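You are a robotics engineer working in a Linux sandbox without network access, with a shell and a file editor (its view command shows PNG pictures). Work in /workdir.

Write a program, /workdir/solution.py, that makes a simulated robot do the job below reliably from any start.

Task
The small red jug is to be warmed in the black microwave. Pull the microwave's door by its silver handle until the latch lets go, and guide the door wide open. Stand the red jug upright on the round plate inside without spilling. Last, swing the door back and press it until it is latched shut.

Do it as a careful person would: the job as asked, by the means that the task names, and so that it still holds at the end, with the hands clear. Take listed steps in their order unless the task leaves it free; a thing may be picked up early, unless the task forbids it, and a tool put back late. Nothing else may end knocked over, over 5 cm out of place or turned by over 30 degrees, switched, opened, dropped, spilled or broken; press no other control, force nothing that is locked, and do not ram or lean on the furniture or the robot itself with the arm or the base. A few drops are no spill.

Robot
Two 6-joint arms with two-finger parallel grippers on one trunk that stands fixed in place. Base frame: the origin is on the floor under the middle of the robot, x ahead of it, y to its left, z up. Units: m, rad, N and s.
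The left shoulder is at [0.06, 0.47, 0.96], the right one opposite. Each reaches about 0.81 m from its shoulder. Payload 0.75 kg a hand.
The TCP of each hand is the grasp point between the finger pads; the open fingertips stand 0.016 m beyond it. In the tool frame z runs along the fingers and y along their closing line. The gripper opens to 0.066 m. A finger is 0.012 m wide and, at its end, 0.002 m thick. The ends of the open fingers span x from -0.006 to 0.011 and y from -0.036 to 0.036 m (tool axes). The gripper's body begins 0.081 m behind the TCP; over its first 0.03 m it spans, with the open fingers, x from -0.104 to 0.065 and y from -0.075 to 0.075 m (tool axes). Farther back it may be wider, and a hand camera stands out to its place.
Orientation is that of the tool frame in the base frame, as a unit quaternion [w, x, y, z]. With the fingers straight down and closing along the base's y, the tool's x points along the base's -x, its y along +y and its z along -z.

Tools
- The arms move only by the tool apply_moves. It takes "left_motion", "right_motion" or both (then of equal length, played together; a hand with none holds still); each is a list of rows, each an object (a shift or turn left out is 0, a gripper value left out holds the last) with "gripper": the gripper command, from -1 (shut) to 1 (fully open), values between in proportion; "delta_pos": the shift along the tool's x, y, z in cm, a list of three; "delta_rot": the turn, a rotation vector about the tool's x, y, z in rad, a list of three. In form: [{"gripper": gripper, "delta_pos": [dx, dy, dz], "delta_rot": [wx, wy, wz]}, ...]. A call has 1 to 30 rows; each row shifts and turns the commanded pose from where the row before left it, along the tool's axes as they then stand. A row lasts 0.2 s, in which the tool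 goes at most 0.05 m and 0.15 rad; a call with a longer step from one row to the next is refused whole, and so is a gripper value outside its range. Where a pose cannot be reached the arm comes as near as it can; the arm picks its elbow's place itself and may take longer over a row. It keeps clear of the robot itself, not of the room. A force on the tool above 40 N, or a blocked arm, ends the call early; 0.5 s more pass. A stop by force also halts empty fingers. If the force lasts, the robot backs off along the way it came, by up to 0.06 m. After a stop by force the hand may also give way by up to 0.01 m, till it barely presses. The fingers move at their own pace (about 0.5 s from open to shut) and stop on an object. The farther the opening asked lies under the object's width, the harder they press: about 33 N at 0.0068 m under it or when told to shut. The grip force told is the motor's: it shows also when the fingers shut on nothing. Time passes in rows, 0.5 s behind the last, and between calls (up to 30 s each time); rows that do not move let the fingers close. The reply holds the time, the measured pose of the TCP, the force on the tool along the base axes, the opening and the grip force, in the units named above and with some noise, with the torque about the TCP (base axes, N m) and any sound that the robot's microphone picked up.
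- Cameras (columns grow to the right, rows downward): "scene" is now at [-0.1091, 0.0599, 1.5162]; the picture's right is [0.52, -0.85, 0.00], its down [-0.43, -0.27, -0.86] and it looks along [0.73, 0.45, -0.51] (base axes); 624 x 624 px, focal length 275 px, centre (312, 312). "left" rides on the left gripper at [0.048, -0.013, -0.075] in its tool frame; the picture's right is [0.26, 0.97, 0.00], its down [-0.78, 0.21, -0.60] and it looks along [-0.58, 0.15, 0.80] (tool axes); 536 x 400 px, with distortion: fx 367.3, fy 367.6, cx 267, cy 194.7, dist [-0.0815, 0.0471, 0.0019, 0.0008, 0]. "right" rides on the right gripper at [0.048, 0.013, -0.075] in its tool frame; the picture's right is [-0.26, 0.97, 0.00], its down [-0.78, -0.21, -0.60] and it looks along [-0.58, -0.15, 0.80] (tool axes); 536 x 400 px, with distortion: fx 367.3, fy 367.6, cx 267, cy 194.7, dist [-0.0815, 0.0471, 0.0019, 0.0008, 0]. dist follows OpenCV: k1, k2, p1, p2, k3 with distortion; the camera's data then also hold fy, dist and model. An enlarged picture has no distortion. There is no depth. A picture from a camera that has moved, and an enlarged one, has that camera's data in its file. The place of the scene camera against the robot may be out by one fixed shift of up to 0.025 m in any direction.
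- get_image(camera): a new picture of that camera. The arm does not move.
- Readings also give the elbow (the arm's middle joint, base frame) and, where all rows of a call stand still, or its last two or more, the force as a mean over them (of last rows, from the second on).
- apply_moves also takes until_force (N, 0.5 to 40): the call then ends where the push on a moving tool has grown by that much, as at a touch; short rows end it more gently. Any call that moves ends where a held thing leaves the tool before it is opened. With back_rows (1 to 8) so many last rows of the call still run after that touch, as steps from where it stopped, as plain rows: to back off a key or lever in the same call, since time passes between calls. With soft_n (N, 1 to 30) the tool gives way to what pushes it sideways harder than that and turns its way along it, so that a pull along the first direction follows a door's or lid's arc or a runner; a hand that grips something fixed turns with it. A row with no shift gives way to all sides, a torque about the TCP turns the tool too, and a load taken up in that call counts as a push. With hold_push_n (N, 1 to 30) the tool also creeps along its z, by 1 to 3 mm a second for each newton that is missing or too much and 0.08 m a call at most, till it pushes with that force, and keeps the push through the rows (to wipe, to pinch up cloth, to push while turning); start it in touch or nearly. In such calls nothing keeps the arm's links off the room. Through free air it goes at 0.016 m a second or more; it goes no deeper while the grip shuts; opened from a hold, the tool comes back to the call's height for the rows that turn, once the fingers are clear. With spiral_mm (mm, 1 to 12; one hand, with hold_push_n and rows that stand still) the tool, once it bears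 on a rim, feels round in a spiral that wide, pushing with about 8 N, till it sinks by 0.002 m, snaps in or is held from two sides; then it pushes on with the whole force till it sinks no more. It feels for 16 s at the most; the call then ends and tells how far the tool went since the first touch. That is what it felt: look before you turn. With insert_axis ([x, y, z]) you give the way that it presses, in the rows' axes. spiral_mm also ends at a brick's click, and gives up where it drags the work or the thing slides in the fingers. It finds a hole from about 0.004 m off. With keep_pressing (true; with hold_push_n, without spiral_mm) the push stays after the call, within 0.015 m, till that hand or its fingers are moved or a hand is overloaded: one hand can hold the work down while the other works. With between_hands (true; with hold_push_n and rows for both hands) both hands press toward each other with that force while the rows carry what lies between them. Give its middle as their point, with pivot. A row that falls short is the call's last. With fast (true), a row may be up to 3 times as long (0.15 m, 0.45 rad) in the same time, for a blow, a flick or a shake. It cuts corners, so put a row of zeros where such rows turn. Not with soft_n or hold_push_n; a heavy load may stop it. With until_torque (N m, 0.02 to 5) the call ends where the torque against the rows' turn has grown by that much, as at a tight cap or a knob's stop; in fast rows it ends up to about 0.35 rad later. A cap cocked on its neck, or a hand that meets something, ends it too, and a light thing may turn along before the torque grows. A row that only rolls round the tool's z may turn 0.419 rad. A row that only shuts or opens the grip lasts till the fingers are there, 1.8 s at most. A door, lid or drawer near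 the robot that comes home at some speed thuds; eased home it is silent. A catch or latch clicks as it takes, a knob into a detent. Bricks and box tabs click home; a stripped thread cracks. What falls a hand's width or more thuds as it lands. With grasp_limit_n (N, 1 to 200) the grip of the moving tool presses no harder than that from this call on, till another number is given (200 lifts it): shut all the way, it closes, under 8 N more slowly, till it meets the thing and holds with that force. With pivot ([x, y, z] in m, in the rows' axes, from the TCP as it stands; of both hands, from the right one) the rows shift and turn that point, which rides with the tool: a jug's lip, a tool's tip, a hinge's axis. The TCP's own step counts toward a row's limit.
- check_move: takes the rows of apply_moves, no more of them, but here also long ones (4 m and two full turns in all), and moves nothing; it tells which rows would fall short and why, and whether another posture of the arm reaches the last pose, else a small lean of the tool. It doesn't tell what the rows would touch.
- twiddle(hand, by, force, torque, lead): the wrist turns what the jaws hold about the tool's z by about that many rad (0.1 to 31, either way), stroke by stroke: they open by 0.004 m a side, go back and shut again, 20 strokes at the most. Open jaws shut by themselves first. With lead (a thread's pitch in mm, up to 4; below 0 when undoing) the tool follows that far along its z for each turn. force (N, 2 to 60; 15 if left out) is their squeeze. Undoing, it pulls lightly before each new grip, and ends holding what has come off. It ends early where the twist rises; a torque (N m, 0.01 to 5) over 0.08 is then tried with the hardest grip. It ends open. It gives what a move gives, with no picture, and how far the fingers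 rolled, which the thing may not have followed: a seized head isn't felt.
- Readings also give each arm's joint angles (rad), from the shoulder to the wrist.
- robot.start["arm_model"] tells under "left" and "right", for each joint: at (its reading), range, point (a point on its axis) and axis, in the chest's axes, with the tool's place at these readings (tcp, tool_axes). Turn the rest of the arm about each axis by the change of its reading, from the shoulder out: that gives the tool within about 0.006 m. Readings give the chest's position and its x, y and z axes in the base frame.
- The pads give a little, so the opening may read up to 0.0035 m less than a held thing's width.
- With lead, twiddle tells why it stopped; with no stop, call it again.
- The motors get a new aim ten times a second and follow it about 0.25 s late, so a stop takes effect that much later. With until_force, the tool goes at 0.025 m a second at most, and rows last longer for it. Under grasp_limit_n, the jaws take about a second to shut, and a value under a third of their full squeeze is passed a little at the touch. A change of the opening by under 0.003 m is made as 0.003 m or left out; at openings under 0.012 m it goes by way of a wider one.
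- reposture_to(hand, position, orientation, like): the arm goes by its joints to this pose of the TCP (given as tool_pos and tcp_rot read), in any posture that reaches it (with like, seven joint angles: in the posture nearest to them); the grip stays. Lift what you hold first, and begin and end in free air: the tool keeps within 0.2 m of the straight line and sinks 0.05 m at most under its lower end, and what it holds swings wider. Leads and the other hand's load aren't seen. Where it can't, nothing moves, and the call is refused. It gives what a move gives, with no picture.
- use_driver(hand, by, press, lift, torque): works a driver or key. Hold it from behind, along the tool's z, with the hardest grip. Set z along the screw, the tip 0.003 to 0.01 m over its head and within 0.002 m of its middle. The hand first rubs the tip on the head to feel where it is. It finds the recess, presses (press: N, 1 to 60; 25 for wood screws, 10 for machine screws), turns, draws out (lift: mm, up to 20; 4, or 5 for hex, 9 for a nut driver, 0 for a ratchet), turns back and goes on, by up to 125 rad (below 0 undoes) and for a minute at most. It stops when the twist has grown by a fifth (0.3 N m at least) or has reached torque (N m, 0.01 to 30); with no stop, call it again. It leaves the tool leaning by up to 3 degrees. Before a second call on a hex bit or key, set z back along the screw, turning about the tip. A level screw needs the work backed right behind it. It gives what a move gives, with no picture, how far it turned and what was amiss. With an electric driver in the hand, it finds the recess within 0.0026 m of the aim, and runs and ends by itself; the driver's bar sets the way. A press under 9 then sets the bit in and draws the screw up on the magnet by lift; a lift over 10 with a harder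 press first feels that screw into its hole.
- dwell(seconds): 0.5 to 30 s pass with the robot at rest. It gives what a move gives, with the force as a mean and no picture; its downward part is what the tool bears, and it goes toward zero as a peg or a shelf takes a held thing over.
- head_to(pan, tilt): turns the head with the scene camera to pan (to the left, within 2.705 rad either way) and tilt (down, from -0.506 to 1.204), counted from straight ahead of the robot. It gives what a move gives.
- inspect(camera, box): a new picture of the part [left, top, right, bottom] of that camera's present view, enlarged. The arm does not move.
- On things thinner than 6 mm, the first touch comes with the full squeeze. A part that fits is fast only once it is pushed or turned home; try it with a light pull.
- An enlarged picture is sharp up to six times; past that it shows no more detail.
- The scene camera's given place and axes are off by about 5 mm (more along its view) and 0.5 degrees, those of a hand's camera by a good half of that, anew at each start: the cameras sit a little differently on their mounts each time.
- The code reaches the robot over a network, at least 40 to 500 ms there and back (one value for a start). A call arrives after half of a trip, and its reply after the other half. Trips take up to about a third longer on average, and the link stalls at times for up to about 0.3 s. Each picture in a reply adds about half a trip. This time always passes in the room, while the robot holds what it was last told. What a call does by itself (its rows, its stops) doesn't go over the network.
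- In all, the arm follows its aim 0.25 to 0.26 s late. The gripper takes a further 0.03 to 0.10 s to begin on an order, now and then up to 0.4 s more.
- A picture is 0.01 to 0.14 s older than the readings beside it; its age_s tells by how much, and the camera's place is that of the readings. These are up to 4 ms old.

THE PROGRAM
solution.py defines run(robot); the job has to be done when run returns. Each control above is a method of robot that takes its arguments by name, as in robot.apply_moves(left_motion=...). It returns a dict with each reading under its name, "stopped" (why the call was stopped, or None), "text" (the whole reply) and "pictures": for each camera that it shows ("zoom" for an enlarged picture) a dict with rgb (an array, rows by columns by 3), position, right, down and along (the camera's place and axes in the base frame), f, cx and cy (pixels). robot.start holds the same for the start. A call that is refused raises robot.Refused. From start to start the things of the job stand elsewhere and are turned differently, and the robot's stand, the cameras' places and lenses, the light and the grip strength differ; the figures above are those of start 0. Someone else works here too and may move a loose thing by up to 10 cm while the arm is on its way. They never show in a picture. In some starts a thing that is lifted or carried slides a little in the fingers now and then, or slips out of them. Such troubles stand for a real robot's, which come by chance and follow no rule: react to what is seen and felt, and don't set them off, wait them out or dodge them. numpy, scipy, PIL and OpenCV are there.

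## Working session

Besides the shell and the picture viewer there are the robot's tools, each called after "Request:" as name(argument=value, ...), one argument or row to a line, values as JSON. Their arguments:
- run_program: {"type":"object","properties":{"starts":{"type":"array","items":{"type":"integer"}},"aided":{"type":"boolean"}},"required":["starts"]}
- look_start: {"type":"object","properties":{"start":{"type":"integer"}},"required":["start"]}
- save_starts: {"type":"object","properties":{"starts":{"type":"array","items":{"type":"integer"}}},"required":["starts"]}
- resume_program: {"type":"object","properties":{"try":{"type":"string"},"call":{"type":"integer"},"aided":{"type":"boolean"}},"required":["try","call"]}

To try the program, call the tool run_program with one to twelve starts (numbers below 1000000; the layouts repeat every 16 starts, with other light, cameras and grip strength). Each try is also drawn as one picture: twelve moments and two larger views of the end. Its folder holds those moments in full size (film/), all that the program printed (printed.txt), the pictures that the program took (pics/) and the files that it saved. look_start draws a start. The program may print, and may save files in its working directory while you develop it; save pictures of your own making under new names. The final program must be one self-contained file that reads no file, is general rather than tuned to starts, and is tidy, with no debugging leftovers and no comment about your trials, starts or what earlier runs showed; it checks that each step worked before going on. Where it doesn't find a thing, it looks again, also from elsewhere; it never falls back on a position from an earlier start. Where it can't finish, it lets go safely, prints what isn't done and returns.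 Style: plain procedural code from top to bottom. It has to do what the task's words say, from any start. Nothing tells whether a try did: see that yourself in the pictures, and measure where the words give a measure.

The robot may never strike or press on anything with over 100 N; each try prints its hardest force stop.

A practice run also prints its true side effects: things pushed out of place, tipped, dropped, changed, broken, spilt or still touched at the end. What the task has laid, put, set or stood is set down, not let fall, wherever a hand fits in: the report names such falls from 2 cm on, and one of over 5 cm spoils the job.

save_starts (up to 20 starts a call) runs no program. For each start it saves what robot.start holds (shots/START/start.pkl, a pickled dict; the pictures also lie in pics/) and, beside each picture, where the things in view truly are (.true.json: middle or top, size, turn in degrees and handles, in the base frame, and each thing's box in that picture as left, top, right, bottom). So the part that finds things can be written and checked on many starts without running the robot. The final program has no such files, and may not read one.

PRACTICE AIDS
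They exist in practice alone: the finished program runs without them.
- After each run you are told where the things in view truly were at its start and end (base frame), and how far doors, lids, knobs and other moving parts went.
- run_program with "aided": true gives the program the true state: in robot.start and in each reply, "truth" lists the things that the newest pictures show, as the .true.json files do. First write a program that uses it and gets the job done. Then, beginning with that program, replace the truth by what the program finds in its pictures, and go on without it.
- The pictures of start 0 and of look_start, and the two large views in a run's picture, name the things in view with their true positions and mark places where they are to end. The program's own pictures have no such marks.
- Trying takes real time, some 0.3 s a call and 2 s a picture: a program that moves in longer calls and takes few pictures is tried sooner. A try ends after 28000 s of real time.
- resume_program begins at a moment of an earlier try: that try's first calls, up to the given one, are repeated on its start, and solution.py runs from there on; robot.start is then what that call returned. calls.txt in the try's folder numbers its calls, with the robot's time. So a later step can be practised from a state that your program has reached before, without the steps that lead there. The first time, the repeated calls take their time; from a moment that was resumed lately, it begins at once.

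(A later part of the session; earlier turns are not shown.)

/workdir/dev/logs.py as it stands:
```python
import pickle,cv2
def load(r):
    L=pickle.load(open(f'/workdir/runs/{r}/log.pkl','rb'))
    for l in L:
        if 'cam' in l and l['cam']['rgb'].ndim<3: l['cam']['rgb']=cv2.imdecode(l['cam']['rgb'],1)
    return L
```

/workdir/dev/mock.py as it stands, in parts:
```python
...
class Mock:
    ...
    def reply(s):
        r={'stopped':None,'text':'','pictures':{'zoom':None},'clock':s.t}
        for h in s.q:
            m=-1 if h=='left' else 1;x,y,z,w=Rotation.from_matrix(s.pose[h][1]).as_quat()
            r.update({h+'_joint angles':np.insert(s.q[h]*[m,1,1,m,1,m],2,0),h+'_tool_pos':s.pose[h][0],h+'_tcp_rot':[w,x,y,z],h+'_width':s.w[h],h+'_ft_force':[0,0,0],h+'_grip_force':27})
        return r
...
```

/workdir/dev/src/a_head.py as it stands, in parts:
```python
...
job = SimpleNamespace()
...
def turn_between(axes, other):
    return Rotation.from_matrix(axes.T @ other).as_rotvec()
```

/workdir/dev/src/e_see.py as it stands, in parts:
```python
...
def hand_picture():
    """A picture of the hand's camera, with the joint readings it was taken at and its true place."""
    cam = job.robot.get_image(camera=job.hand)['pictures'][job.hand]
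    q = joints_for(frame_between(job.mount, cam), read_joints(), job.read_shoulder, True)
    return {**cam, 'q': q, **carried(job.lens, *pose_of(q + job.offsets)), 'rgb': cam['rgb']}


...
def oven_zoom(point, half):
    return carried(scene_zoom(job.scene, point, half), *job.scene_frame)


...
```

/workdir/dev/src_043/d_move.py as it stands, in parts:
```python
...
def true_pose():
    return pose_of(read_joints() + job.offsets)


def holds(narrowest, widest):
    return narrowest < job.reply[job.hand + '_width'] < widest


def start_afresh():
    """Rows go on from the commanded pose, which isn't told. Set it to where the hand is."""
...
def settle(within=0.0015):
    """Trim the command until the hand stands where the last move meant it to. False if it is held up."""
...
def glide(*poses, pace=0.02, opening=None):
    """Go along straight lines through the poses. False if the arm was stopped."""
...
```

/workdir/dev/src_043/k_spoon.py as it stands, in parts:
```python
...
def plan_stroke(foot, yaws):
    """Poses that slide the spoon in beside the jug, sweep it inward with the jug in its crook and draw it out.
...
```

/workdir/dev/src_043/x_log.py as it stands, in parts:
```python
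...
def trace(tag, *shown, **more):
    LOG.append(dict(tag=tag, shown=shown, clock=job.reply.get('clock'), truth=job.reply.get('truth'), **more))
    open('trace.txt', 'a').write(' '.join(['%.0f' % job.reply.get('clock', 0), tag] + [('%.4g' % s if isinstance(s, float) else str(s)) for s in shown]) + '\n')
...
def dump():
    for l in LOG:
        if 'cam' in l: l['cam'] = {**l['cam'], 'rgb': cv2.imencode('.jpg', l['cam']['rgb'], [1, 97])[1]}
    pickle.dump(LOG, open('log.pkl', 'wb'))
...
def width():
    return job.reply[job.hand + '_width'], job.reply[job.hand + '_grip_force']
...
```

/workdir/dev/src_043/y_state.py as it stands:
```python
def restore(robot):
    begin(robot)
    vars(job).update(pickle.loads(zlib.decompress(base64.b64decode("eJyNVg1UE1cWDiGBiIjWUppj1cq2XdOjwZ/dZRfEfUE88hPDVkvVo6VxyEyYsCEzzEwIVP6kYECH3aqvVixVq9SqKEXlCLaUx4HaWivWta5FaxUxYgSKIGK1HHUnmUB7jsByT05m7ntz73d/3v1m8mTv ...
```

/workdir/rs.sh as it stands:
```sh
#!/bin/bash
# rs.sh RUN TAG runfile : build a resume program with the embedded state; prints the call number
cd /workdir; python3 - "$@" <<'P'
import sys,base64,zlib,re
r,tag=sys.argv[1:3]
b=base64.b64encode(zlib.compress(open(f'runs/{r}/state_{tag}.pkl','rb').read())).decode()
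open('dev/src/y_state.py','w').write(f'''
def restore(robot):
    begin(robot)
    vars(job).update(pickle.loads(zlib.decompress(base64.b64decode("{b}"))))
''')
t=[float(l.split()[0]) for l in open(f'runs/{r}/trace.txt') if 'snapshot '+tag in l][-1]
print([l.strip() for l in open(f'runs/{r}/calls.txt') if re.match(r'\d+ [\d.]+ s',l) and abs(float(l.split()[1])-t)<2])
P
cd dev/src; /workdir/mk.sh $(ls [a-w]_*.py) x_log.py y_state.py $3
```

```bash
cd /workdir/dev/src; cat h_findjug.py i_carry.py m_run.py j_drawer.py
```

```text
# ---------------------------------------------------------------- seeing the jug

JUG_RADIUS, JUG_HEIGHT = 0.026, 0.065
# The middle line of its handle: how far out from the jug's axis, and how high.
JUG_HANDLE = np.array([[0.025, 0.056], [0.049, 0.056], [0.057, 0.052], [0.06, 0.044], [0.06, 0.032],
                       [0.057, 0.024], [0.049, 0.0205], [0.025, 0.0205]])


def jug_edges(from_above):
    """Points of the red body's outline with outward normals, along a view, across it and up."""
    edges = [[0, side * np.interp(z, [0, 0.025], [0.0235, JUG_RADIUS]), z, 0, side, 0]
             for side in (-1, 1) for z in np.linspace(0.004, 0.05, 12)]
    for angle in np.linspace(-1, 1, 7):
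        edges.append([*(-0.0235 * heading(angle)), 0, 0, -1])
        edges.append([*(-JUG_RADIUS * heading(angle) + 0.062 * Z), 0, 0, 1])
        if from_above:
            edges.append([*(JUG_RADIUS * heading(angle) + JUG_HEIGHT * Z), 0, 0, 1])
    return np.hsplit(np.array(edges), 2)


def redness(picture):
    red, green, _ = cv2.split(picture.astype(np.float32))
    return np.clip((red - green) / (red + green + 40) / 0.25, 0, 1)


def view_axes(cam, feet):
    ray = (feet - cam['position']) * [1, 1, 0]
    far = np.linalg.norm(ray, axis=-1, keepdims=True)
    across = np.cross(Z, ray / far) / np.sqrt(1 - np.minimum(JUG_RADIUS / far, 0.8) ** 2)
    return np.stack([ray / far, across, np.broadcast_to(Z, ray.shape)], -2)


def fit_jug(cam, guess, leeway):
    """The middle of the jug's foot, within the leeway of the guess and at its height; None if it isn't there."""
    points, normals = jug_edges(cam['position'][2] - guess[2] > 0.2)
    colour = cam['rgb'].astype(np.float32) / 255
    # Its mirror image in the oven's top is as red as the jug, but darker.
    layers = np.dstack([redness(cam['rgb']) * np.clip(0.4 + 3 * (colour[..., 0] - colour[..., 1]), 0, 1), colour])
    scale = cam['f'] / np.linalg.norm(guess - cam['position'])
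    for step in (0.004, 0.002, 0.0006)[leeway < 0.02:]:
        shifts = np.mgrid[-3 * leeway:3 * leeway:2 * step, -leeway:leeway:step, 0:1].reshape(3, -1).T
        feet = guess + shifts[np.hypot(*shifts.T[:2]) < max(leeway, 0.025)] @ view_axes(cam, guess)
        smooth = cv2.GaussianBlur(layers, (0, 0), max(0.6 * step * scale, 0.8))
        pixels = np.array([project(cam, feet[:, None] + (points + side * step * normals) @ view_axes(cam, feet)) - 0.5
                           for side in (-1, 1)], np.float32)
        inner, outer = (cv2.remap(smooth, spots, None, cv2.INTER_LINEAR) for spots in pixels)
        shown = np.all((pixels > 0) & (pixels < np.array(smooth.shape[1::-1]) - 1), axis=(0, 3))
        weight = shown / np.maximum(shown.sum(1, keepdims=True), len(points) / 2)
        score = ((inner - outer)[..., 0] * weight).sum(1)
        if step == 0.002 and score.max() < 0.2:
            return None
        if step < 0.004:
            score = 0.3 * score + (np.sqrt(np.linalg.norm((inner - outer)[..., 1:], axis=2)) * weight).sum(1)
        guess, leeway = feet[score.argmax()], 3 * step
    return guess


def body_points(foot, margin):
    return np.array([foot + (JUG_RADIUS + margin) * heading(angle) + z * Z
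                     for angle in np.arange(24) * 15 * DEG for z in (0, 0.062 + 3 * margin)])


def handle_scores(cam, foot, yaws):
    """For each yaw, how much red beside the body the handle would explain."""
    along, across, _ = view_axes(cam, foot)
    middle, far = foot + 0.035 * Z, (foot - cam['position']) @ along
    picture, inside = flat_view(cam, middle, 0.0005 * across, -0.0005 * Z, (160, 110))

    def drawn(points):
        rays = points - cam['position']
        flat = cam['position'] + rays * far / (rays @ along)[:, None] - middle
        return np.rint(np.c_[flat @ across, -flat[:, 2]] / 0.0005 + [160, 110]).astype(np.int32)

    gain = (redness(picture) - 0.45) * inside
    cv2.fillConvexPoly(gain, cv2.convexHull(drawn(body_points(foot, 0.0015))), 0)
    scores = []
    for yaw in yaws:
        line = drawn(foot + JUG_HANDLE @ [heading(yaw), Z])
        thickness = int(19 * far / (far + 0.05 * heading(yaw) @ along))
        scores.append(gain[cv2.polylines(np.zeros(gain.shape, np.uint8), [line], False, 1, thickness) > 0].sum())
    return np.array(scores) / 1000


def jug_likeness(foot, yaw):
    """How well, from 0 to 1, the red in the hand's picture covers a jug that stands there."""
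    cam, handle = hand_picture(), foot + JUG_HANDLE @ [heading(yaw), Z]
    scale = cam['f'] / ((handle.mean(0) - cam['position']) @ cam['along'])
    shape = np.zeros(cam['rgb'].shape[:2], np.uint8)
    cv2.fillConvexPoly(shape, cv2.convexHull(project(cam, body_points(foot, 0.0)).astype(np.int32)), 1)
    cv2.polylines(shape, [project(cam, handle).astype(np.int32)], False, 1, int(0.0095 * scale))
    red = (redness(cam['rgb']) > 0.5) & (cv2.distanceTransform(1 - shape, cv2.DIST_L2, 3) < 0.025 * scale)
    trace('like', (red & shape).sum() / max((red | shape).sum(), 1), cam=cam, foot=foot, yaw=yaw)
    return (red & shape).sum() / max((red | shape).sum(), 1)


def in_sight(foot):
    """Whether the arm keeps out of the scene camera's view of a jug that stands there."""
    centres, radii = balls(job.q, 0.066)
    ray, offsets = foot + 0.03 * Z - job.scene['position'], centres - job.scene['position']
    share = offsets @ ray / (ray @ ray)
    return np.all(np.linalg.norm(offsets - np.outer(share, ray), axis=1) > radii + 0.045 * share)


def find_jug():
    """The scene camera's picture of the oven's top, and the foot of the jug on it."""
    middle = np.array([0.17, -0.26, OVEN_TOP])
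    half = int(0.32 * job.scene['f'] / np.linalg.norm(middle - job.scene['position']))
    outward = 1 if job.hand == 'left' else -1
    for aside in (0.0, 0.3, 0.7, -0.7):
        if aside:
            travel(in_plane(job.shoulder + 0.3 * heading(bearing(middle) + outward * aside) + 0.32 * Z, 24 * DEG))
        cam = oven_zoom(middle + 0.03 * Z, half)
        foot = fit_jug(cam, middle, 0.27)
        trace('jug', foot, foot is not None and in_sight(foot), cam=cam)
        if foot is not None and in_sight(foot):
            job.jug_box = [foot - [0.07, 0.07, 0.0], foot + [0.07, 0.07, JUG_HEIGHT]]
            return cam, foot
    require(False, "the jug wasn't found")


def jug_ahead(foot, leeway):
    """The hand's picture, and the foot set right to the side by it; None if the jug isn't within the leeway."""
    cam = hand_picture()
    seen, (along, across, _) = fit_jug(cam, foot, leeway), view_axes(cam, foot)
    far = (foot - cam['position']) @ along
    trace('ahead', None if seen is None else view_axes(cam, foot) @ (seen - foot), cam=cam, foot=foot)
    if seen is None or abs((seen - foot) @ across) > leeway or abs((seen - foot) @ along) > leeway + 0.06 * far:
        return cam, None
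    return cam, foot + (seen - foot) @ across * across


def look_at_jug():
    """The jug's foot and the yaw of its handle, as both cameras see them. A hidden handle is sought from aside."""
    yaws = np.arange(0, 360, 3) * DEG
    for _ in range(4):
        scene, foot = find_jug()
        back = max(0.15, distance(foot) - 0.6)
        travel(in_plane(foot - back * heading(bearing(foot)) + 0.09 * Z, 28 * DEG), 0.066)
        cam, seen = jug_ahead(foot, 0.012)
        if seen is None:
            continue
        scores = handle_scores(scene, foot, yaws) + handle_scores(cam, seen, yaws)
        yaw = bearing(foot) + (-30 if job.hand == 'left' else 30) * DEG
        aslant = foot - (back + 0.04) * heading(yaw) + 0.1 * Z, facing(yaw, 28 * DEG)
        trace('yaw', scores.max(), yaws[scores.argmax()] / DEG)
        if scores.max() < 1.5 and distance(foot) < 0.74 and solve(aslant) is not None:
            travel(aslant)
            cam, again = jug_ahead(seen, 0.012)
            scores += handle_scores(cam, seen if again is None else again, yaws)
            trace('yaw', scores.max(), yaws[scores.argmax()] / DEG)
        return seen, yaws[scores.argmax()]
    require(False, "the jug wasn't seen by both cameras")


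# ---------------------------------------------------------------- carrying the jug

# How high on the jug to grip, the pitch, and the angles of its handle to the fingers that this allows.
GRASPS = ((0.04, 21, ((0, 105), (157, 180))), (0.047, 15, ((0, 45), (157, 180))))
# It is carried with one finger through its handle and the other under its spout, both this far past its axis.
HOOK_HEIGHT, HOOK_PITCH, HOOK_DEPTH = 0.04, 21 * DEG, 0.008
JUG_WIDTH = 0.04, 0.058


def lifted(pose):
    return moved(backed(pose, 0.008), 0.01 * Z)


def raised(pose):
    """The pose at the height for carrying, drawn back only as far as the arm's reach asks for."""
    top = moved(pose, 0.03 * Z)
    while span(top) > 0.595:
        top = moved(top, -0.002 * heading(bearing(top[0])))
    return top


def can_grasp(pose):
    q = solve(lifted(pose))
    path = None if q is None else joint_path(q, [pose, backed(pose, 0.1)])
    if path is None or any(clearance(q, jug=False) < 0.0 for q in path[::4]):
        return False
    return abs(q[3]) < 0.1 or min(q[4] for q in path) > 0.25


def hook_pose(foot, yaw):
    return backed((foot + HOOK_HEIGHT * Z, facing(yaw, HOOK_PITCH)), -HOOK_DEPTH)


def plan_hook(foot, yaw):
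    """The hand's pose with a finger through the handle; None if the arm can't take it."""
    side = np.copysign(1, wrap(yaw - bearing(foot)))
    for angle in (85, 80, 90, 76, 94):
        pose = hook_pose(foot, yaw - side * angle * DEG)
        if abs(wrap(yaw - side * angle * DEG - bearing(foot))) < 42 * DEG and span(pose) < 0.595 and can_grasp(pose):
            return pose
    return None


def plan_turn(foot, yaw):
    """A grasp on the jug's body, and the pose that leaves it near the oven's edge with its handle to the side."""
    goal = foot - max(foot[0] - 0.072, 0.0) / np.cos(bearing(foot)) * heading(bearing(foot))
    goal[1] = np.clip(goal[1], -0.42, -0.08)
    found, turns = [], np.arange(-42, 43, 3)
    for height, pitch, spans in GRASPS:
        starts, ends = ([(turn, (at + height * Z, facing(bearing(at) + turn * DEG, pitch * DEG))) for turn in turns]
                        for at in (foot, goal))
        ends = [(turn, pose) for turn, pose in ends if span(pose) < 0.595 and can_grasp(pose)]
        for turn, pose in starts:
            angle = wrap(yaw - bearing(foot) - turn * DEG) / DEG
            if any(low <= abs(angle) <= high for low, high in spans) and can_grasp(pose):
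                hindrance = np.interp(abs(angle), [20, 45, 105, 157, 175], [0, 10, 40, 25, 10]) + 21 - pitch
                for last, end in ends:
                    left_over = abs(abs(wrap((angle + last) * DEG)) / DEG - 85)
                    found.append((hindrance + 0.01 * (turn ** 2 + last ** 2) + 0.03 * left_over ** 2, pose, end))
    return min(found, key=lambda plan: plan[0])[1:] if found else None


def grip_jug(foot, yaw, pose, likeness):
    """Grip the jug. False, with the hand open and clear, if it has moved or wasn't caught."""
    travel(backed(pose, 0.11), 0.066)
    settle(0.003)
    if jug_likeness(foot, yaw) < likeness:
        return False
    reach(backed(pose, 0.05), pace=0.015)
    if jug_likeness(foot, yaw) > likeness and glide(pose, pace=0.008):
        settle()
        trace('at jug', true_pose()[0] - pose[0], cam=hand_picture())
        hold([foot + 0.055 * Z, foot + 0.045 * heading(yaw) + 0.055 * Z], [0.03, 0.022])
        if shut_on(*JUG_WIDTH):
            return True
    leave_jug()
    return False


def leave_jug():
    glide(backed(let_go(0.066), 0.11), pace=0.01)


def turn_jug(pose, end):
    """Shift and turn the gripped jug just above the oven's top, and let go of it."""
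    if carry([moved(lifted(pose), -0.004 * Z), moved(end, 0.006 * Z)], 0.01):
        touch_down(end, 0.003)
    trace('turned', width(), true_pose()[0] - end[0], cam=hand_picture())
    leave_jug()


def ways_in():
    """Spots on the plate, the nearest to its middle first, each with the hand's way there from the oven's mouth."""
    middle, low = PLATE - 0.025 * heading(bearing(PLATE)), PLATE[2] + HOOK_HEIGHT + 0.014
    for shift in sorted(np.mgrid[-0.04:0.001:0.02, -0.06:0.061:0.02, 0:1].reshape(3, -1).T, key=np.linalg.norm):
        end = np.r_[(middle + shift)[:2], low]
        for side in PLATE[1] + np.array([0, 0.03, -0.03, 0.06, -0.06]):
            mouth = np.array([-0.075, side, low])
            line = plane_line([mouth, end - 0.115 * heading(bearing(end)), end], HOOK_PITCH)
            yield middle + shift, [moved(pose, np.interp(pose[0][0], [-0.075, 0.035, 0.07], [0.02, 0.008, 0]) * Z)
                                   for pose in [in_plane(mouth, HOOK_PITCH), *line]]


def plate_is_reachable(angle):
    """Whether the arm gets to the plate past a door that is open so far."""
    return any(all(q is not None and clearance(q, 0.052, DOOR, angle) > 0.005 for q in map(solve, way))
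               for _, way in ways_in())


def plan_carry(pose):
    """A spot on the plate, the way to the oven's mouth and the way in; None if there is no free way."""
    start = raised(pose)[0]
    drawn = start - 0.06 * heading(bearing(start))
    for spot, ((mouth, _), *way_in) in ways_in():
        to_mouth = [lifted(pose), raised(pose), in_plane(drawn, HOOK_PITCH)]
        to_mouth += plane_line([drawn, np.r_[mouth[:2], start[2]], mouth], HOOK_PITCH)
        path = joint_path(job.q, to_mouth + way_in)
        if path is not None and all(clearance(q, 0.052, jug=False) > 0.009 for q in path[:16:-3]):
            return spot, to_mouth, way_in
    return None


def stand_jug(spot, way_back):
    """Set the held jug down at the spot on the plate, leave the oven and see on the way that the jug stands."""
    touch_down(in_plane(spot + HOOK_HEIGHT * Z, HOOK_PITCH), 0.012)
    rest = let_go(0.066)
    trace('released', true_pose()[0] - spot - HOOK_HEIGHT * Z, cam=hand_picture())
    way_out = [pose for pose in way_back if distance(pose[0]) < distance(spot) - 0.074]
    glide(backed(rest, 0.035), way_out[0], pace=0.012)
    foot = np.r_[backed(rest, HOOK_DEPTH)[0][:2], PLATE[2]]
    seen = any(jug_ahead(foot, leeway)[1] is not None for leeway in (0.018, 0.05))
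    carry(way_out, 0.02)
    require(seen, "the jug isn't seen standing on the plate")


def put_jug_in(pose):
    """Carry the gripped jug to the plate and stand it there. False if it had to go back to the pose, or was lost."""
    plan = plan_carry(pose)
    if plan is None:
        leave_jug()
    require(plan, 'the arm has no free way to the plate')
    spot, to_mouth, way_in = plan
    trace('carry', spot, to_mouth[-1][0])
    if carry(to_mouth[:2], 0.006) and carry(to_mouth[1:], 0.018) and holds(*JUG_WIDTH):
        job.jug_box = NOWHERE
        settle(0.003)
        trace('mouth', width(), true_pose()[0] - to_mouth[-1][0], cam=hand_picture())
        if carry(way_in, 0.012) and holds(*JUG_WIDTH):
            trace('inside', width(), true_pose()[0] - way_in[-1][0], cam=hand_picture())
            stand_jug(spot, way_in[::-1] + to_mouth[-1:])
            return True
    if holds(*JUG_WIDTH):
        carry(way_in[::-1] + to_mouth[::-1], 0.012)
        touch_down(pose, 0.009)
    leave_jug()
    return False


# ---------------------------------------------------------------- the job

def load_jug():
    """Bring the jug within reach, turn it so that it can be carried, and stand it on the plate."""
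    for attempt in range(8):
        foot, yaw = look_at_jug()
        hook, likeness = plan_hook(foot, yaw), 0.65 - 0.02 * attempt
        turn = None if hook else plan_turn(foot, yaw)
        trace('plan', foot, yaw / DEG, distance(foot), hook and hook[1][:, 2], turn and (turn[0][1][:, 2], turn[1][0], turn[1][1][:, 2]))
        if hook:
            if grip_jug(foot, yaw, hook, likeness) and put_jug_in(hook):
                snapshot('placed')
                return
        elif turn:
            if grip_jug(foot, yaw, turn[0], likeness):
                turn_jug(*turn)
                snapshot('turned')
        else:
            bring_jug_nearer()
    require(False, "the jug couldn't be picked up")


def withdraw():
    travel(in_plane(job.shoulder + 0.25 * heading(bearing(HANDLE)) + 0.3 * Z, 30 * DEG), 0.066)


def let_go_safely():
    """If the fingers still grip something: lower it till it rests, if it is loose; then open them and back away."""
    if job.reply[job.hand + '_grip_force'] < 10 or holds(-1.0, 0.004):
        return
    pose = true_pose()
    for depth in np.arange(0.005, 0.4, 0.005) if len(job.load) else []:
        if not glide(moved(pose, -depth * Z), pace=0.005) or true_pose()[0][2] > pose[0][2] - depth + 0.01:
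            break
    glide(backed(let_go(min(job.reply[job.hand + '_width'] + 0.025, 0.066)), 0.06), pace=0.012)


def done(what, step):
    """Do a step of the job. If it fails, tell what isn't done and let go of what the hand holds."""
    try:
        step()
    except (RuntimeError, job.robot.Refused) as trouble:
        print(f'Not done: {what} ({trouble}).')
        trace('FAILED', what, trouble)
        with suppress(RuntimeError, job.robot.Refused):
            let_go_safely()
        return False
    return True


def run(robot):
    job.robot, job.reply, job.heard = robot, robot.start, ''
    job.door, job.drawer, job.spoon_home, job.load = 0.0, 0.0, None, np.zeros((0, 4))
    job.jug_box = [[0.0, -0.489, OVEN_TOP], [0.36, 0.0, OVEN_TOP + JUG_HEIGHT]]
    if not done('the whole job', find_oven):
        return
    trace('oven', job.shoulder, job.offsets, job.scene['position'])
    if done('the whole job', calibrate) and done('the whole job', open_door):
        snapshot('open')
        loaded = done('standing the jug on the plate and latching the door', load_jug)
        if job.spoon_home:
            done('putting the spoon back', tidy_spoon)
        if job.drawer > 0.003:
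            done('shutting the drawer', shut_drawer)
        if loaded:
            done('latching the door', shut_door)
    done('drawing the hand back', withdraw)


# ---------------------------------------------------------------- the cutlery drawer

SHUT_PULL, DRAWER_FRONT, DRAWER_OUT = np.array([-0.084, -0.233, 0.744]), -0.05, 0.24


def find_pull():
    """The middle of the brass pull of the drawer under the oven."""
    guess = SHUT_PULL - job.drawer * X
    bar = np.pad(np.full((15, 121), 1 / (15 * 121), np.float32), 10)
    for aside in (0.0, -0.8, 0.25):
        if aside:
            travel(in_plane(job.shoulder + 0.35 * heading(bearing(guess) + aside) + 0.35 * Z, 20 * DEG))
        picture, _ = flat_view(oven_zoom(guess, 70), guess, -0.001 * Y, -0.001 * X, (130, 90))
        red, _, blue = cv2.split(picture.astype(np.float32))
        brass = np.clip(4 * (red - blue) / (red + blue + 20), 0, 1)
        score, at = peak(cv2.matchTemplate(brass, bar, cv2.TM_CCOEFF))
        trace('pull', score, at, picture=picture)
        if score > 0.3:
            return guess - 0.001 * np.array([at[1], at[0], 0])
    require(False, "the drawer's pull wasn't found")


def pull_pose(pull, out):
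    """The hand on the pull, one finger behind it; it stands steeper the nearer the drawer comes."""
    place, axes = in_plane(np.r_[SHUT_PULL[0] - out, pull[1:]], (40 + 175 * out) * DEG)
    closing = np.cross(axes[:, 2], Y)
    closing /= -np.sign(closing @ axes[:, 0]) * np.linalg.norm(closing)
    return place, np.c_[np.cross(closing, axes[:, 2]), closing, axes[:, 2]]


def slide_drawer(hand_at, goal):
    """Take the hand along the drawer's run in short legs, yielding up or down; where it sticks, at another pace."""
    lead, sink = 0.0, 0.003
    for out in np.linspace(job.drawer, goal, int(abs(goal - job.drawer) / 0.035) + 2)[1:]:
        pose = moved(hand_at(out), [-lead, 0, -sink])
        if not any(glide(pose, pace=pace) for pace in (0.01, 0.004, 0.02, 0.02, 0.02)):
            return False
        trace('leg', out, lead, sink, true_pose()[0] - hand_at(out)[0], job.reply[job.hand + '_ft_force'])
        lead = np.clip(lead + true_pose()[0][0] - hand_at(out)[0][0], -0.02, 0.035)
        sink = np.clip(sink - job.reply[job.hand + '_ft_force'][2] / 10000, -0.002, 0.009)
    return True


def open_drawer():
    """Take the drawer by its pull and ease it out."""
    for attempt in range(5):
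        pull = find_pull()
        job.drawer = SHUT_PULL[0] - pull[0]
        if job.drawer > DRAWER_OUT - 0.008:
            return
        require(attempt < 4, "the drawer didn't open")
        pose = pull_pose(pull, job.drawer)
        travel(backed(pose, 0.14), 0.034)
        if reach(backed(pose, 0.03)) and reach(pose, pace=0.008) and shut_on(0.004, 0.016):
            trace('on pull', width(), true_pose()[0] - pose[0])
            slide_drawer(lambda out: pull_pose(pull, out), DRAWER_OUT)
            job.drawer = SHUT_PULL[0] - true_pose()[0][0]
            trace('slid', job.drawer, width(), job.reply[job.hand + '_ft_force'], job.heard)
        glide(backed(let_go(0.03), 0.14), pace=0.015)


def shut_drawer():
    """Push the drawer home with the shut fingers, till its catch clicks."""
    def pushing(out):
        return backed(in_plane(np.array([DRAWER_FRONT - out, SHUT_PULL[1], 0.79]), (35 + 170 * out) * DEG), FINGERTIP)

    for pace in (0.005, 0.012, 0.02):
        job.heard, job.drawer = '', SHUT_PULL[0] - find_pull()[0]
        if job.drawer < 0.002:
            return
        travel(backed(pushing(job.drawer + 0.025), 0.12), 0.0)
        reach(pushing(job.drawer + 0.025))
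        if slide_drawer(pushing, min(job.drawer, 0.01)):
            for out in np.arange(0.0, -0.031, -pace):
                free = glide(pushing(out), pace=pace)
                trace('pushed', out, true_pose()[0] - pushing(0)[0], job.reply[job.hand + '_ft_force'], job.heard)
                if 'click' in job.heard or not free:
                    break
        job.drawer = max(pushing(0)[0][0] - true_pose()[0][0], 0.0)
        glide(pushing(job.drawer + 0.02), backed(pushing(job.drawer + 0.02), 0.12))
        if 'click' in job.heard:
            return
    require(SHUT_PULL[0] - find_pull()[0] < 0.002, "the drawer didn't click shut")
```

```bash
cd /workdir; cat dev/src/r5.py; cat dev/src/r4.py; grep -nE '^[0-9]+ 19[2-8]' runs/042_start121/calls.txt
```

```text
def run(robot):
    begin(robot)
    take_arm('left')
    def quat(axes):
        x, y, z, w = Rotation.from_matrix(axes).as_quat()
        return [w, x, y, z]
    def put(pose):
        q = solve(pose)
        job.reply = robot.reposture_to(hand='left', position=pose[0].tolist(), orientation=quat(pose[1]), like=np.insert(q * [-1, 1, 1, -1, 1, -1], 2, 0).tolist())
        start_afresh(); job.aim = pose
        trace('put', np.degrees(read_joints() - q), job.reply['text'][:0])
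    b = -0.9
    try:
        for eps in (0, 0.003, 0.01, 0.03):
            pose = job.shoulder + 0.5 * heading(b) + 0.2 * Z, facing(b + eps, 21 * DEG)
            put(pose)
            for step in (0.005, 0.015, 0.04):
                out = []
                for phase in (0, 0.2, 0.4, 0.6, 0.8):
                    n = min(29, int(0.15 / step))
                    first = 0.1 - step * (n // 2 + phase)
                    rows = [{'delta_pos': (100 * -d * Z @ pose[1]).tolist()} for d in [first] + [step] * n]
                    r = robot.check_move(left_motion=rows)
                    out.append(r['text'][:150].replace('\n', ' '))
                trace('check', eps, step, len(set(out)), set(out))
            for pace in (0.005, 0.015):
                job.q = solve(pose)
                for k in range(8):
                    rows = [{'delta_pos': (100 * -pace * Z @ pose[1]).tolist()}] * int(round(0.03 / pace))
                    ok = send(rows)
                    trace('real', eps, pace, k, ok, read_joints()[3:], job.reply['left_joint angles'][4:])
                    if not ok or k == 5: break
                put(pose)
    finally:
        dump()
do_job = run
def run(robot):
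    try:
        do_job(robot)
    finally:
        dump()
105:105 192.3 s apply_moves
106:106 194.1 s apply_moves
107:107 194.2 s get_image
108:108 197.5 s apply_moves
109:109 198.3 s reposture_to
```

```bash
cd /workdir; cat > dev/src/e18.py <<'E'
def run(robot):
    restore(robot)
    try:
        job.trim = np.zeros((2, 6))
        start_afresh()
        foot = np.array([0.1156, -0.0765, 1.15])
        way_in, sweep, way_back = plan_stroke(foot, np.radians([195, 201, 207]))
        trace('way', [w[0] for w in way_in], true_pose()[0])
        glide(way_in[1], pace=0.015)
        settle(0.003)
        for a, b in zip(way_in[1:], way_in[2:]):
            for s in np.linspace(0, 1, 7)[1:]:
                pose = a[0] + s * (b[0] - a[0]), a[1] @ Rotation.from_rotvec(s * turn_between(a[1], b[1])).as_matrix()
                ok = glide(pose, pace=0.015)
                cam = oven_zoom(foot + [-0.05, 0.07, 0], 70)
                trace('step', ok, width(), true_pose()[0], job.reply['left_ft_force'], [t for t in job.reply.get('truth', []) if 'spoon' in str(t.get('name'))], cam=cam)
                trace('hand', cam=hand_picture())
                if not holds(0.004, 0.02):
                    return
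    finally:
        dump()
E
./rs.sh 042_start121 armed e18.py; cat dev/show.py
```

```text
['85 148.9 s apply_moves', '86 149.8 s apply_moves', '87 150.0 s get_image', '88 150.4 s inspect']
# show.py RUN cols size tag[,tag..] [from:to] -> m.png
import sys,pickle,cv2,numpy as np
from logs import load
L=[]
for r in sys.argv[1].split(','): L+=load(r)
cols,size=int(sys.argv[2]),int(sys.argv[3]);tags=sys.argv[4].split(',')
P=[l for l in L if l['tag'] in tags and 'cam' in l]
if len(sys.argv)>5: P=P[slice(*[int(x) if x else None for x in sys.argv[5].split(':')])]
T=[]
for l in P:
    im=l['cam']['rgb'];t=np.zeros((size,size,3),np.uint8);h=int(size*im.shape[0]/im.shape[1]);t[:h]=cv2.resize(im,(size,h),interpolation=cv2.INTER_AREA)
    cv2.putText(t,'%s %.0f'%(l['tag'],l['clock']),(4,16),0,.5,(255,255,0),1);T.append(t)
while len(T)%cols: T.append(T[0]*0)
cv2.imwrite('/workdir/m.png',np.vstack([np.hstack(T[k:k+cols]) for k in range(0,len(T),cols)])[...,::-1])
```

Request:
resume_program(
  try="042_start121",
  call=107,
  aided=true,
)

```text
start 121: the program ran to its end; ended at 215 s after 40 calls; force stops 0; side effects: best spoon was pushed out of place; sideboard drawer1 was changed; best spoon is still touched; picture: runs/044_start121/film.png
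truly, at the start (base frame, m): microwave door middle [0.646, 0.436, 1.011], turned to 0.0 degrees (shut 0.0, open 100.0); starter culture jug middle [0.84, 0.246, 1.183], turned -146.0 degrees; microwave plate top [0.826, 0.428, 0.912], turned -90.0 degrees; microwave time dial middle [0.621, 0.192, 1.017], turned to -0.0 degrees (shut 0.0, open 330.0); microwave stop button middle [0.63, 0.214, 0.909], slid to -0.0 (shut 0.0, open 0.002); microwave start button middle [0.63, 0.17, 0.909], slid to -0.0 (shut 0.0, open 0.002)
truly, at the end (base frame, m): microwave door middle [0.445, 0.615, 1.011], turned to 91.8 degrees (shut 0.0, open 100.0); starter culture jug middle [0.731, 0.54, 1.183], turned -160.0 degrees; microwave plate top [0.826, 0.428, 0.912], turned -90.0 degrees; spoon middle [0.726, 0.614, 1.178], turned 12.0 degrees; microwave turntable middle [0.826, 0.428, 0.908], turned to 0.0 degrees (shut 0.0, open 90.0); microwave time dial middle [0.621, 0.192, 1.017], turned to -0.0 degrees (shut 0.0, open 330.0)
truly, parts that move: microwave door turns from 0 (shut) to 100 (open) degrees: 0 at the start, 0 to 91.8 on the way, 91.8 at the end; microwave time dial turns from 0 (shut) to 330 (open) degrees: -0 at the start, -0 to -0 on the way, -0 at the end; microwave stop button slides from 0 (shut) to 2 (open) mm: -0 at the start, -0 to -0 on the way, -0 at the end; microwave start button slides from 0 (shut) to 2 (open) mm: -0 at the start, -0 to -0 on the way, -0 at the end; microwave turntable turns from 0 (shut) to 90 (open) degrees: 0 at the start, 0 to 0 on the way, 0 at the end; rice cooker heat dial turns from 210 (shut) to 0 (open) degrees: 210 at the start, 210 to 210 on the way, 210 at the end; second sideboard drawer slides from 0 (shut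) to 320 (open) mm: 0 at the start, 0 to 0 on the way, 0 at the end; first sideboard drawer slides from 0 (shut) to 320 (open) mm: 0 at the start, 0 to 240.6 on the way, 240.6 at the end
```

```bash
cd /workdir; cut -c1-420 runs/044_start121/trace.txt; cd dev; python3 show.py 044_start121 6 300 step,hand
```

```text
195 afresh None (0.0118, 30.4) [-0.0023  0.0001  0.0016  0.0174  0.003  -0.0171]
195 stroke 0.6924 0.6984 0.6584 -1 -5.965 -0.01026 0
195 way [array([-0.1603, -0.0642,  1.273 ]), array([-0.1603, -0.0642,  1.221 ]), array([-0.0428, -0.0399,  1.213 ]), array([ 0.0062, -0.0298,  1.205 ])] [-0.1649 -0.0525  1.2186]
198 settle 2 2.228 [[0.0, -0.47, 0.0, 0.14, -0.27, -0.69], [-0.17, -0.55, 0.12, 0.64, -0.19, -0.12]]
199 step True (0.0118, 30.1) [-0.1413 -0.0573  1.216 ] [-10.3, 0.7, -6.3] [{'name': 'spoon', 'centre': [0.577, 0.584, 1.185], 'size': [0.194, 0.039, 0.007], 'yaw': 12.0, 'tilt': 23, 'foot_top_z': [1.144, 1.226]}]
199 hand
201 step True (0.0118, 29.8) [-0.1209 -0.0532  1.2157] [-10.9, -0.7, -5.4] [{'name': 'spoon', 'centre': [0.598, 0.588, 1.185], 'size': [0.194, 0.039, 0.007], 'yaw': 12.0, 'tilt': 23, 'foot_top_z': [1.144, 1.226]}]
201 hand
202 step True (0.0118, 29.3) [-0.1014 -0.0495  1.2142] [-11.4, -1.1, -5.2] [{'name': 'spoon', 'centre': [0.618, 0.591, 1.184], 'size': [0.194, 0.039, 0.007], 'yaw': 12.0, 'tilt': 22, 'foot_top_z': [1.144, 1.224]}]
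202 hand
204 step True (0.0118, 30.5) [-0.0829 -0.0461  1.2127] [-10.9, -2.9, -5.1] [{'name': 'spoon', 'centre': [0.636, 0.594, 1.183], 'size': [0.194, 0.039, 0.007], 'yaw': 12.0, 'tilt': 22, 'foot_top_z': [1.144, 1.223]}]
204 hand
205 step True (0.0118, 30.0) [-0.0637 -0.0416  1.211 ] [-12.1, -2.4, -5.2] [{'name': 'spoon', 'centre': [0.656, 0.599, 1.183], 'size': [0.194, 0.039, 0.007], 'yaw': 12.0, 'tilt': 21, 'foot_top_z': [1.144, 1.221]}]
205 hand
207 step True (0.0118, 29.6) [-0.0444 -0.0372  1.2101] [-14.0, -0.8, -5.7] [{'name': 'spoon', 'centre': [0.676, 0.604, 1.182], 'size': [0.194, 0.039, 0.007], 'yaw': 12.0, 'tilt': 21, 'foot_top_z': [1.144, 1.22]}]
207 hand
208 step True (0.0118, 30.4) [-0.0356 -0.0355  1.2096] [-13.3, -0.3, -5.2] [{'name': 'spoon', 'centre': [0.684, 0.606, 1.182], 'size': [0.194, 0.039, 0.007], 'yaw': 12.0, 'tilt': 21, 'foot_top_z': [1.144, 1.22]}]
208 hand
210 step True (0.0118, 30.2) [-0.0273 -0.0338  1.2086] [-13.6, -0.1, -5.6] [{'name': 'spoon', 'centre': [0.693, 0.607, 1.181], 'size': [0.194, 0.039, 0.007], 'yaw': 12.0, 'tilt': 20, 'foot_top_z': [1.144, 1.219]}]
210 hand
211 step True (0.0118, 29.8) [-0.0196 -0.0319  1.208 ] [-13.8, 0.3, -6.2] [{'name': 'spoon', 'centre': [0.701, 0.609, 1.181], 'size': [0.194, 0.039, 0.007], 'yaw': 12.0, 'tilt': 20, 'foot_top_z': [1.144, 1.218]}]
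211 hand
212 step True (0.0118, 30.1) [-0.0109 -0.0303  1.2063] [-14.1, -3.4, -6.8] [{'name': 'spoon', 'centre': [0.709, 0.611, 1.18], 'size': [0.194, 0.039, 0.007], 'yaw': 12.0, 'tilt': 19, 'foot_top_z': [1.144, 1.216]}]
212 hand
214 step True (0.0118, 29.8) [-0.0033 -0.0286  1.2046] [-14.9, -0.8, -7.8] [{'name': 'spoon', 'centre': [0.717, 0.612, 1.179], 'size': [0.194, 0.039, 0.007], 'yaw': 12.0, 'tilt': 19, 'foot_top_z': [1.144, 1.214]}]
214 hand
215 step True (0.0118, 29.7) [ 0.0047 -0.0271  1.2029] [-16.9, -2.6, -7.1] [{'name': 'spoon', 'centre': [0.726, 0.614, 1.178], 'size': [0.194, 0.039, 0.007], 'yaw': 12.0, 'tilt': 18, 'foot_top_z': [1.144, 1.212]}]
215 hand
```

View /workdir/m.png

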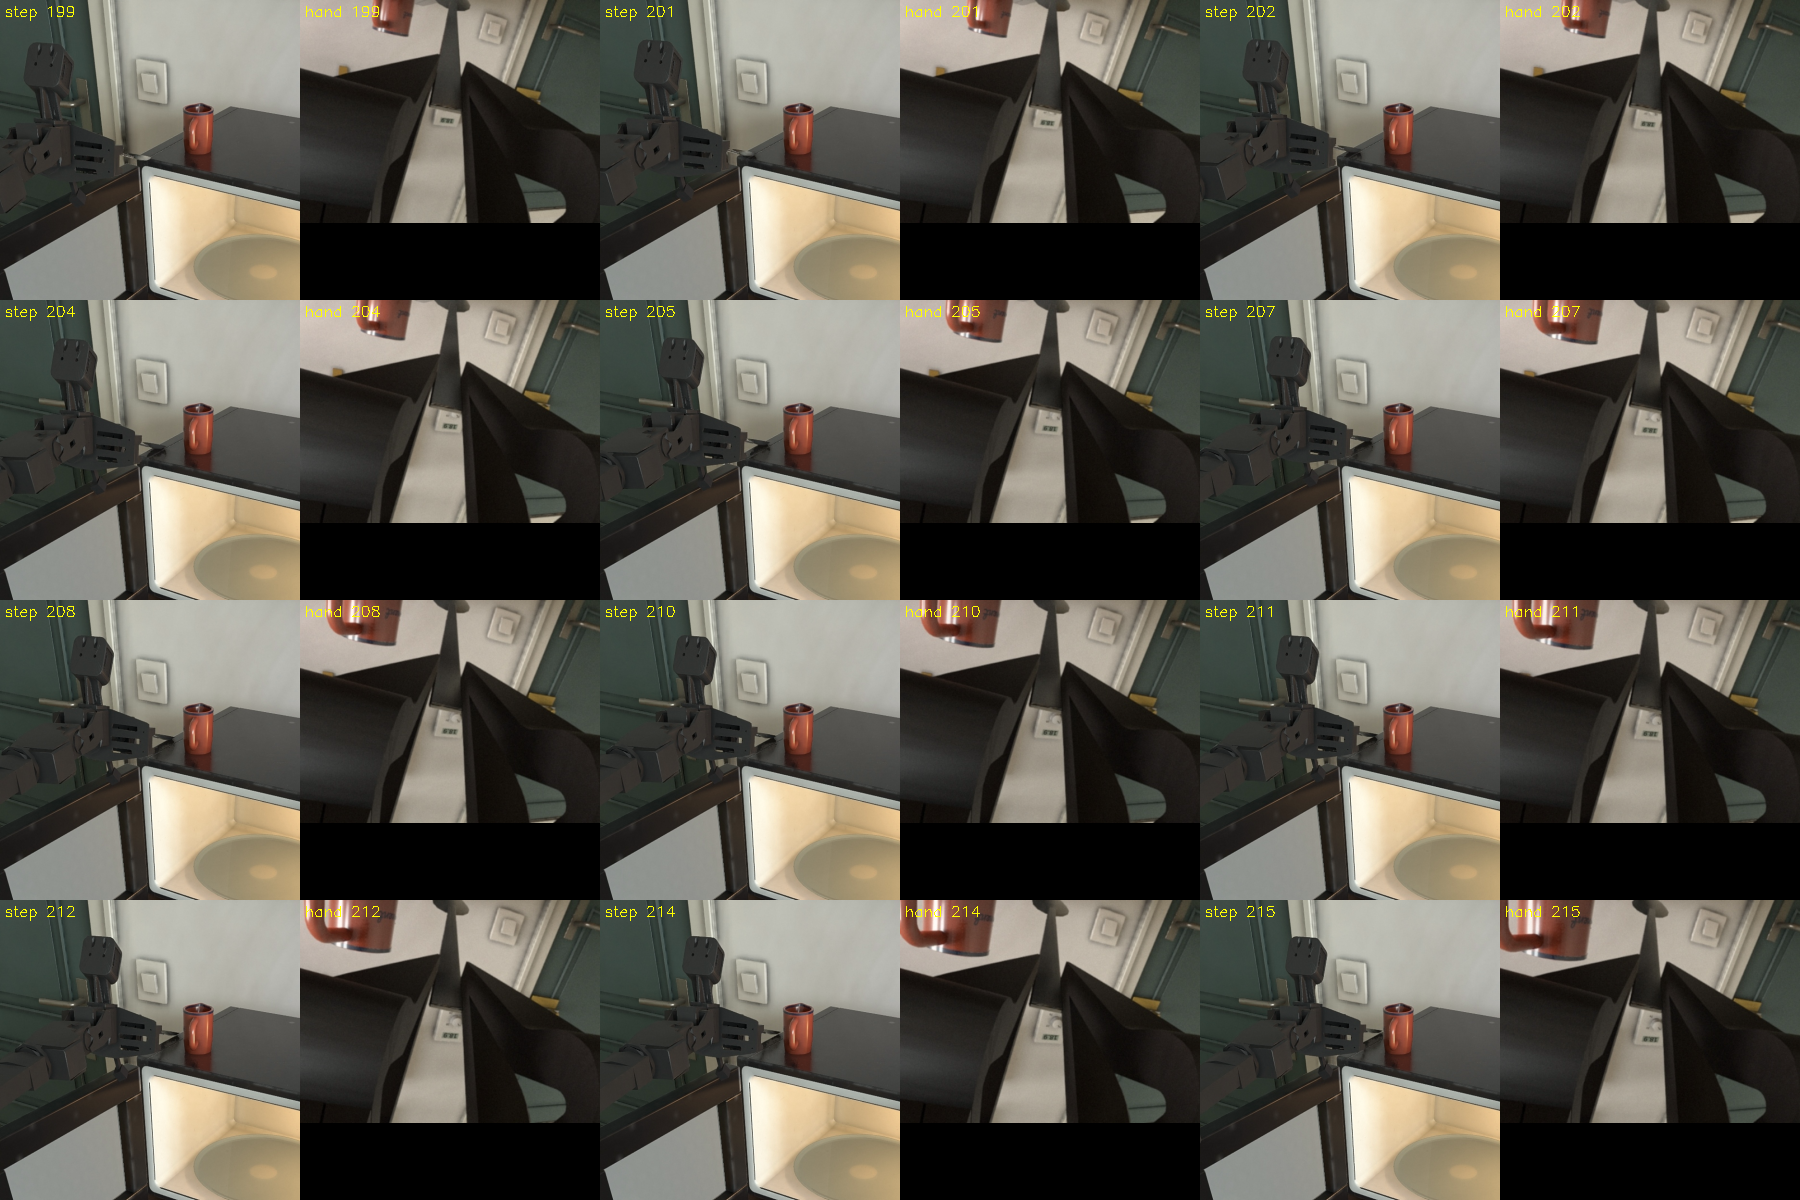

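```bash
cd /workdir; sed -i 's/np.radians(\[195, 201, 207\])/bearing(foot) + np.radians([132.0])/; s/np.linspace(0, 1, 7)/np.linspace(0, 1, 5)/' dev/src/e18.py; ./rs.sh 042_start121 armed e18.py
```

```text
['85 148.9 s apply_moves', '86 149.8 s apply_moves', '87 150.0 s get_image', '88 150.4 s inspect']
```

Request:
resume_program(
  try="042_start121",
  call=107,
  aided=true,
)

```text
start 121: the program ran to its end; ended at 210 s after 28 calls; force stops 0; side effects: best spoon was pushed out of place; sideboard drawer1 was changed; best spoon is still touched; picture: runs/045_start121/film.png
truly, at the start (base frame, m): microwave door middle [0.646, 0.436, 1.011], turned to 0.0 degrees (shut 0.0, open 100.0); starter culture jug middle [0.84, 0.246, 1.183], turned -146.0 degrees; microwave plate top [0.826, 0.428, 0.912], turned -90.0 degrees; microwave time dial middle [0.621, 0.192, 1.017], turned to -0.0 degrees (shut 0.0, open 330.0); microwave stop button middle [0.63, 0.214, 0.909], slid to -0.0 (shut 0.0, open 0.002); microwave start button middle [0.63, 0.17, 0.909], slid to -0.0 (shut 0.0, open 0.002)
truly, at the end (base frame, m): microwave door middle [0.445, 0.615, 1.011], turned to 91.8 degrees (shut 0.0, open 100.0); starter culture jug middle [0.731, 0.54, 1.183], turned -160.0 degrees; microwave plate top [0.826, 0.428, 0.912], turned -90.0 degrees; spoon middle [0.723, 0.632, 1.175], turned 13.0 degrees; microwave turntable middle [0.826, 0.428, 0.908], turned to 0.0 degrees (shut 0.0, open 90.0)
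truly, parts that move: microwave door turns from 0 (shut) to 100 (open) degrees: 0 at the start, 0 to 91.8 on the way, 91.8 at the end; microwave time dial turns from 0 (shut) to 330 (open) degrees: -0 at the start, -0 to -0 on the way, -0 at the end; microwave stop button slides from 0 (shut) to 2 (open) mm: -0 at the start, -0 to -0 on the way, -0 at the end; microwave start button slides from 0 (shut) to 2 (open) mm: -0 at the start, -0 to -0 on the way, -0 at the end; microwave turntable turns from 0 (shut) to 90 (open) degrees: 0 at the start, 0 to 0 on the way, 0 at the end
```

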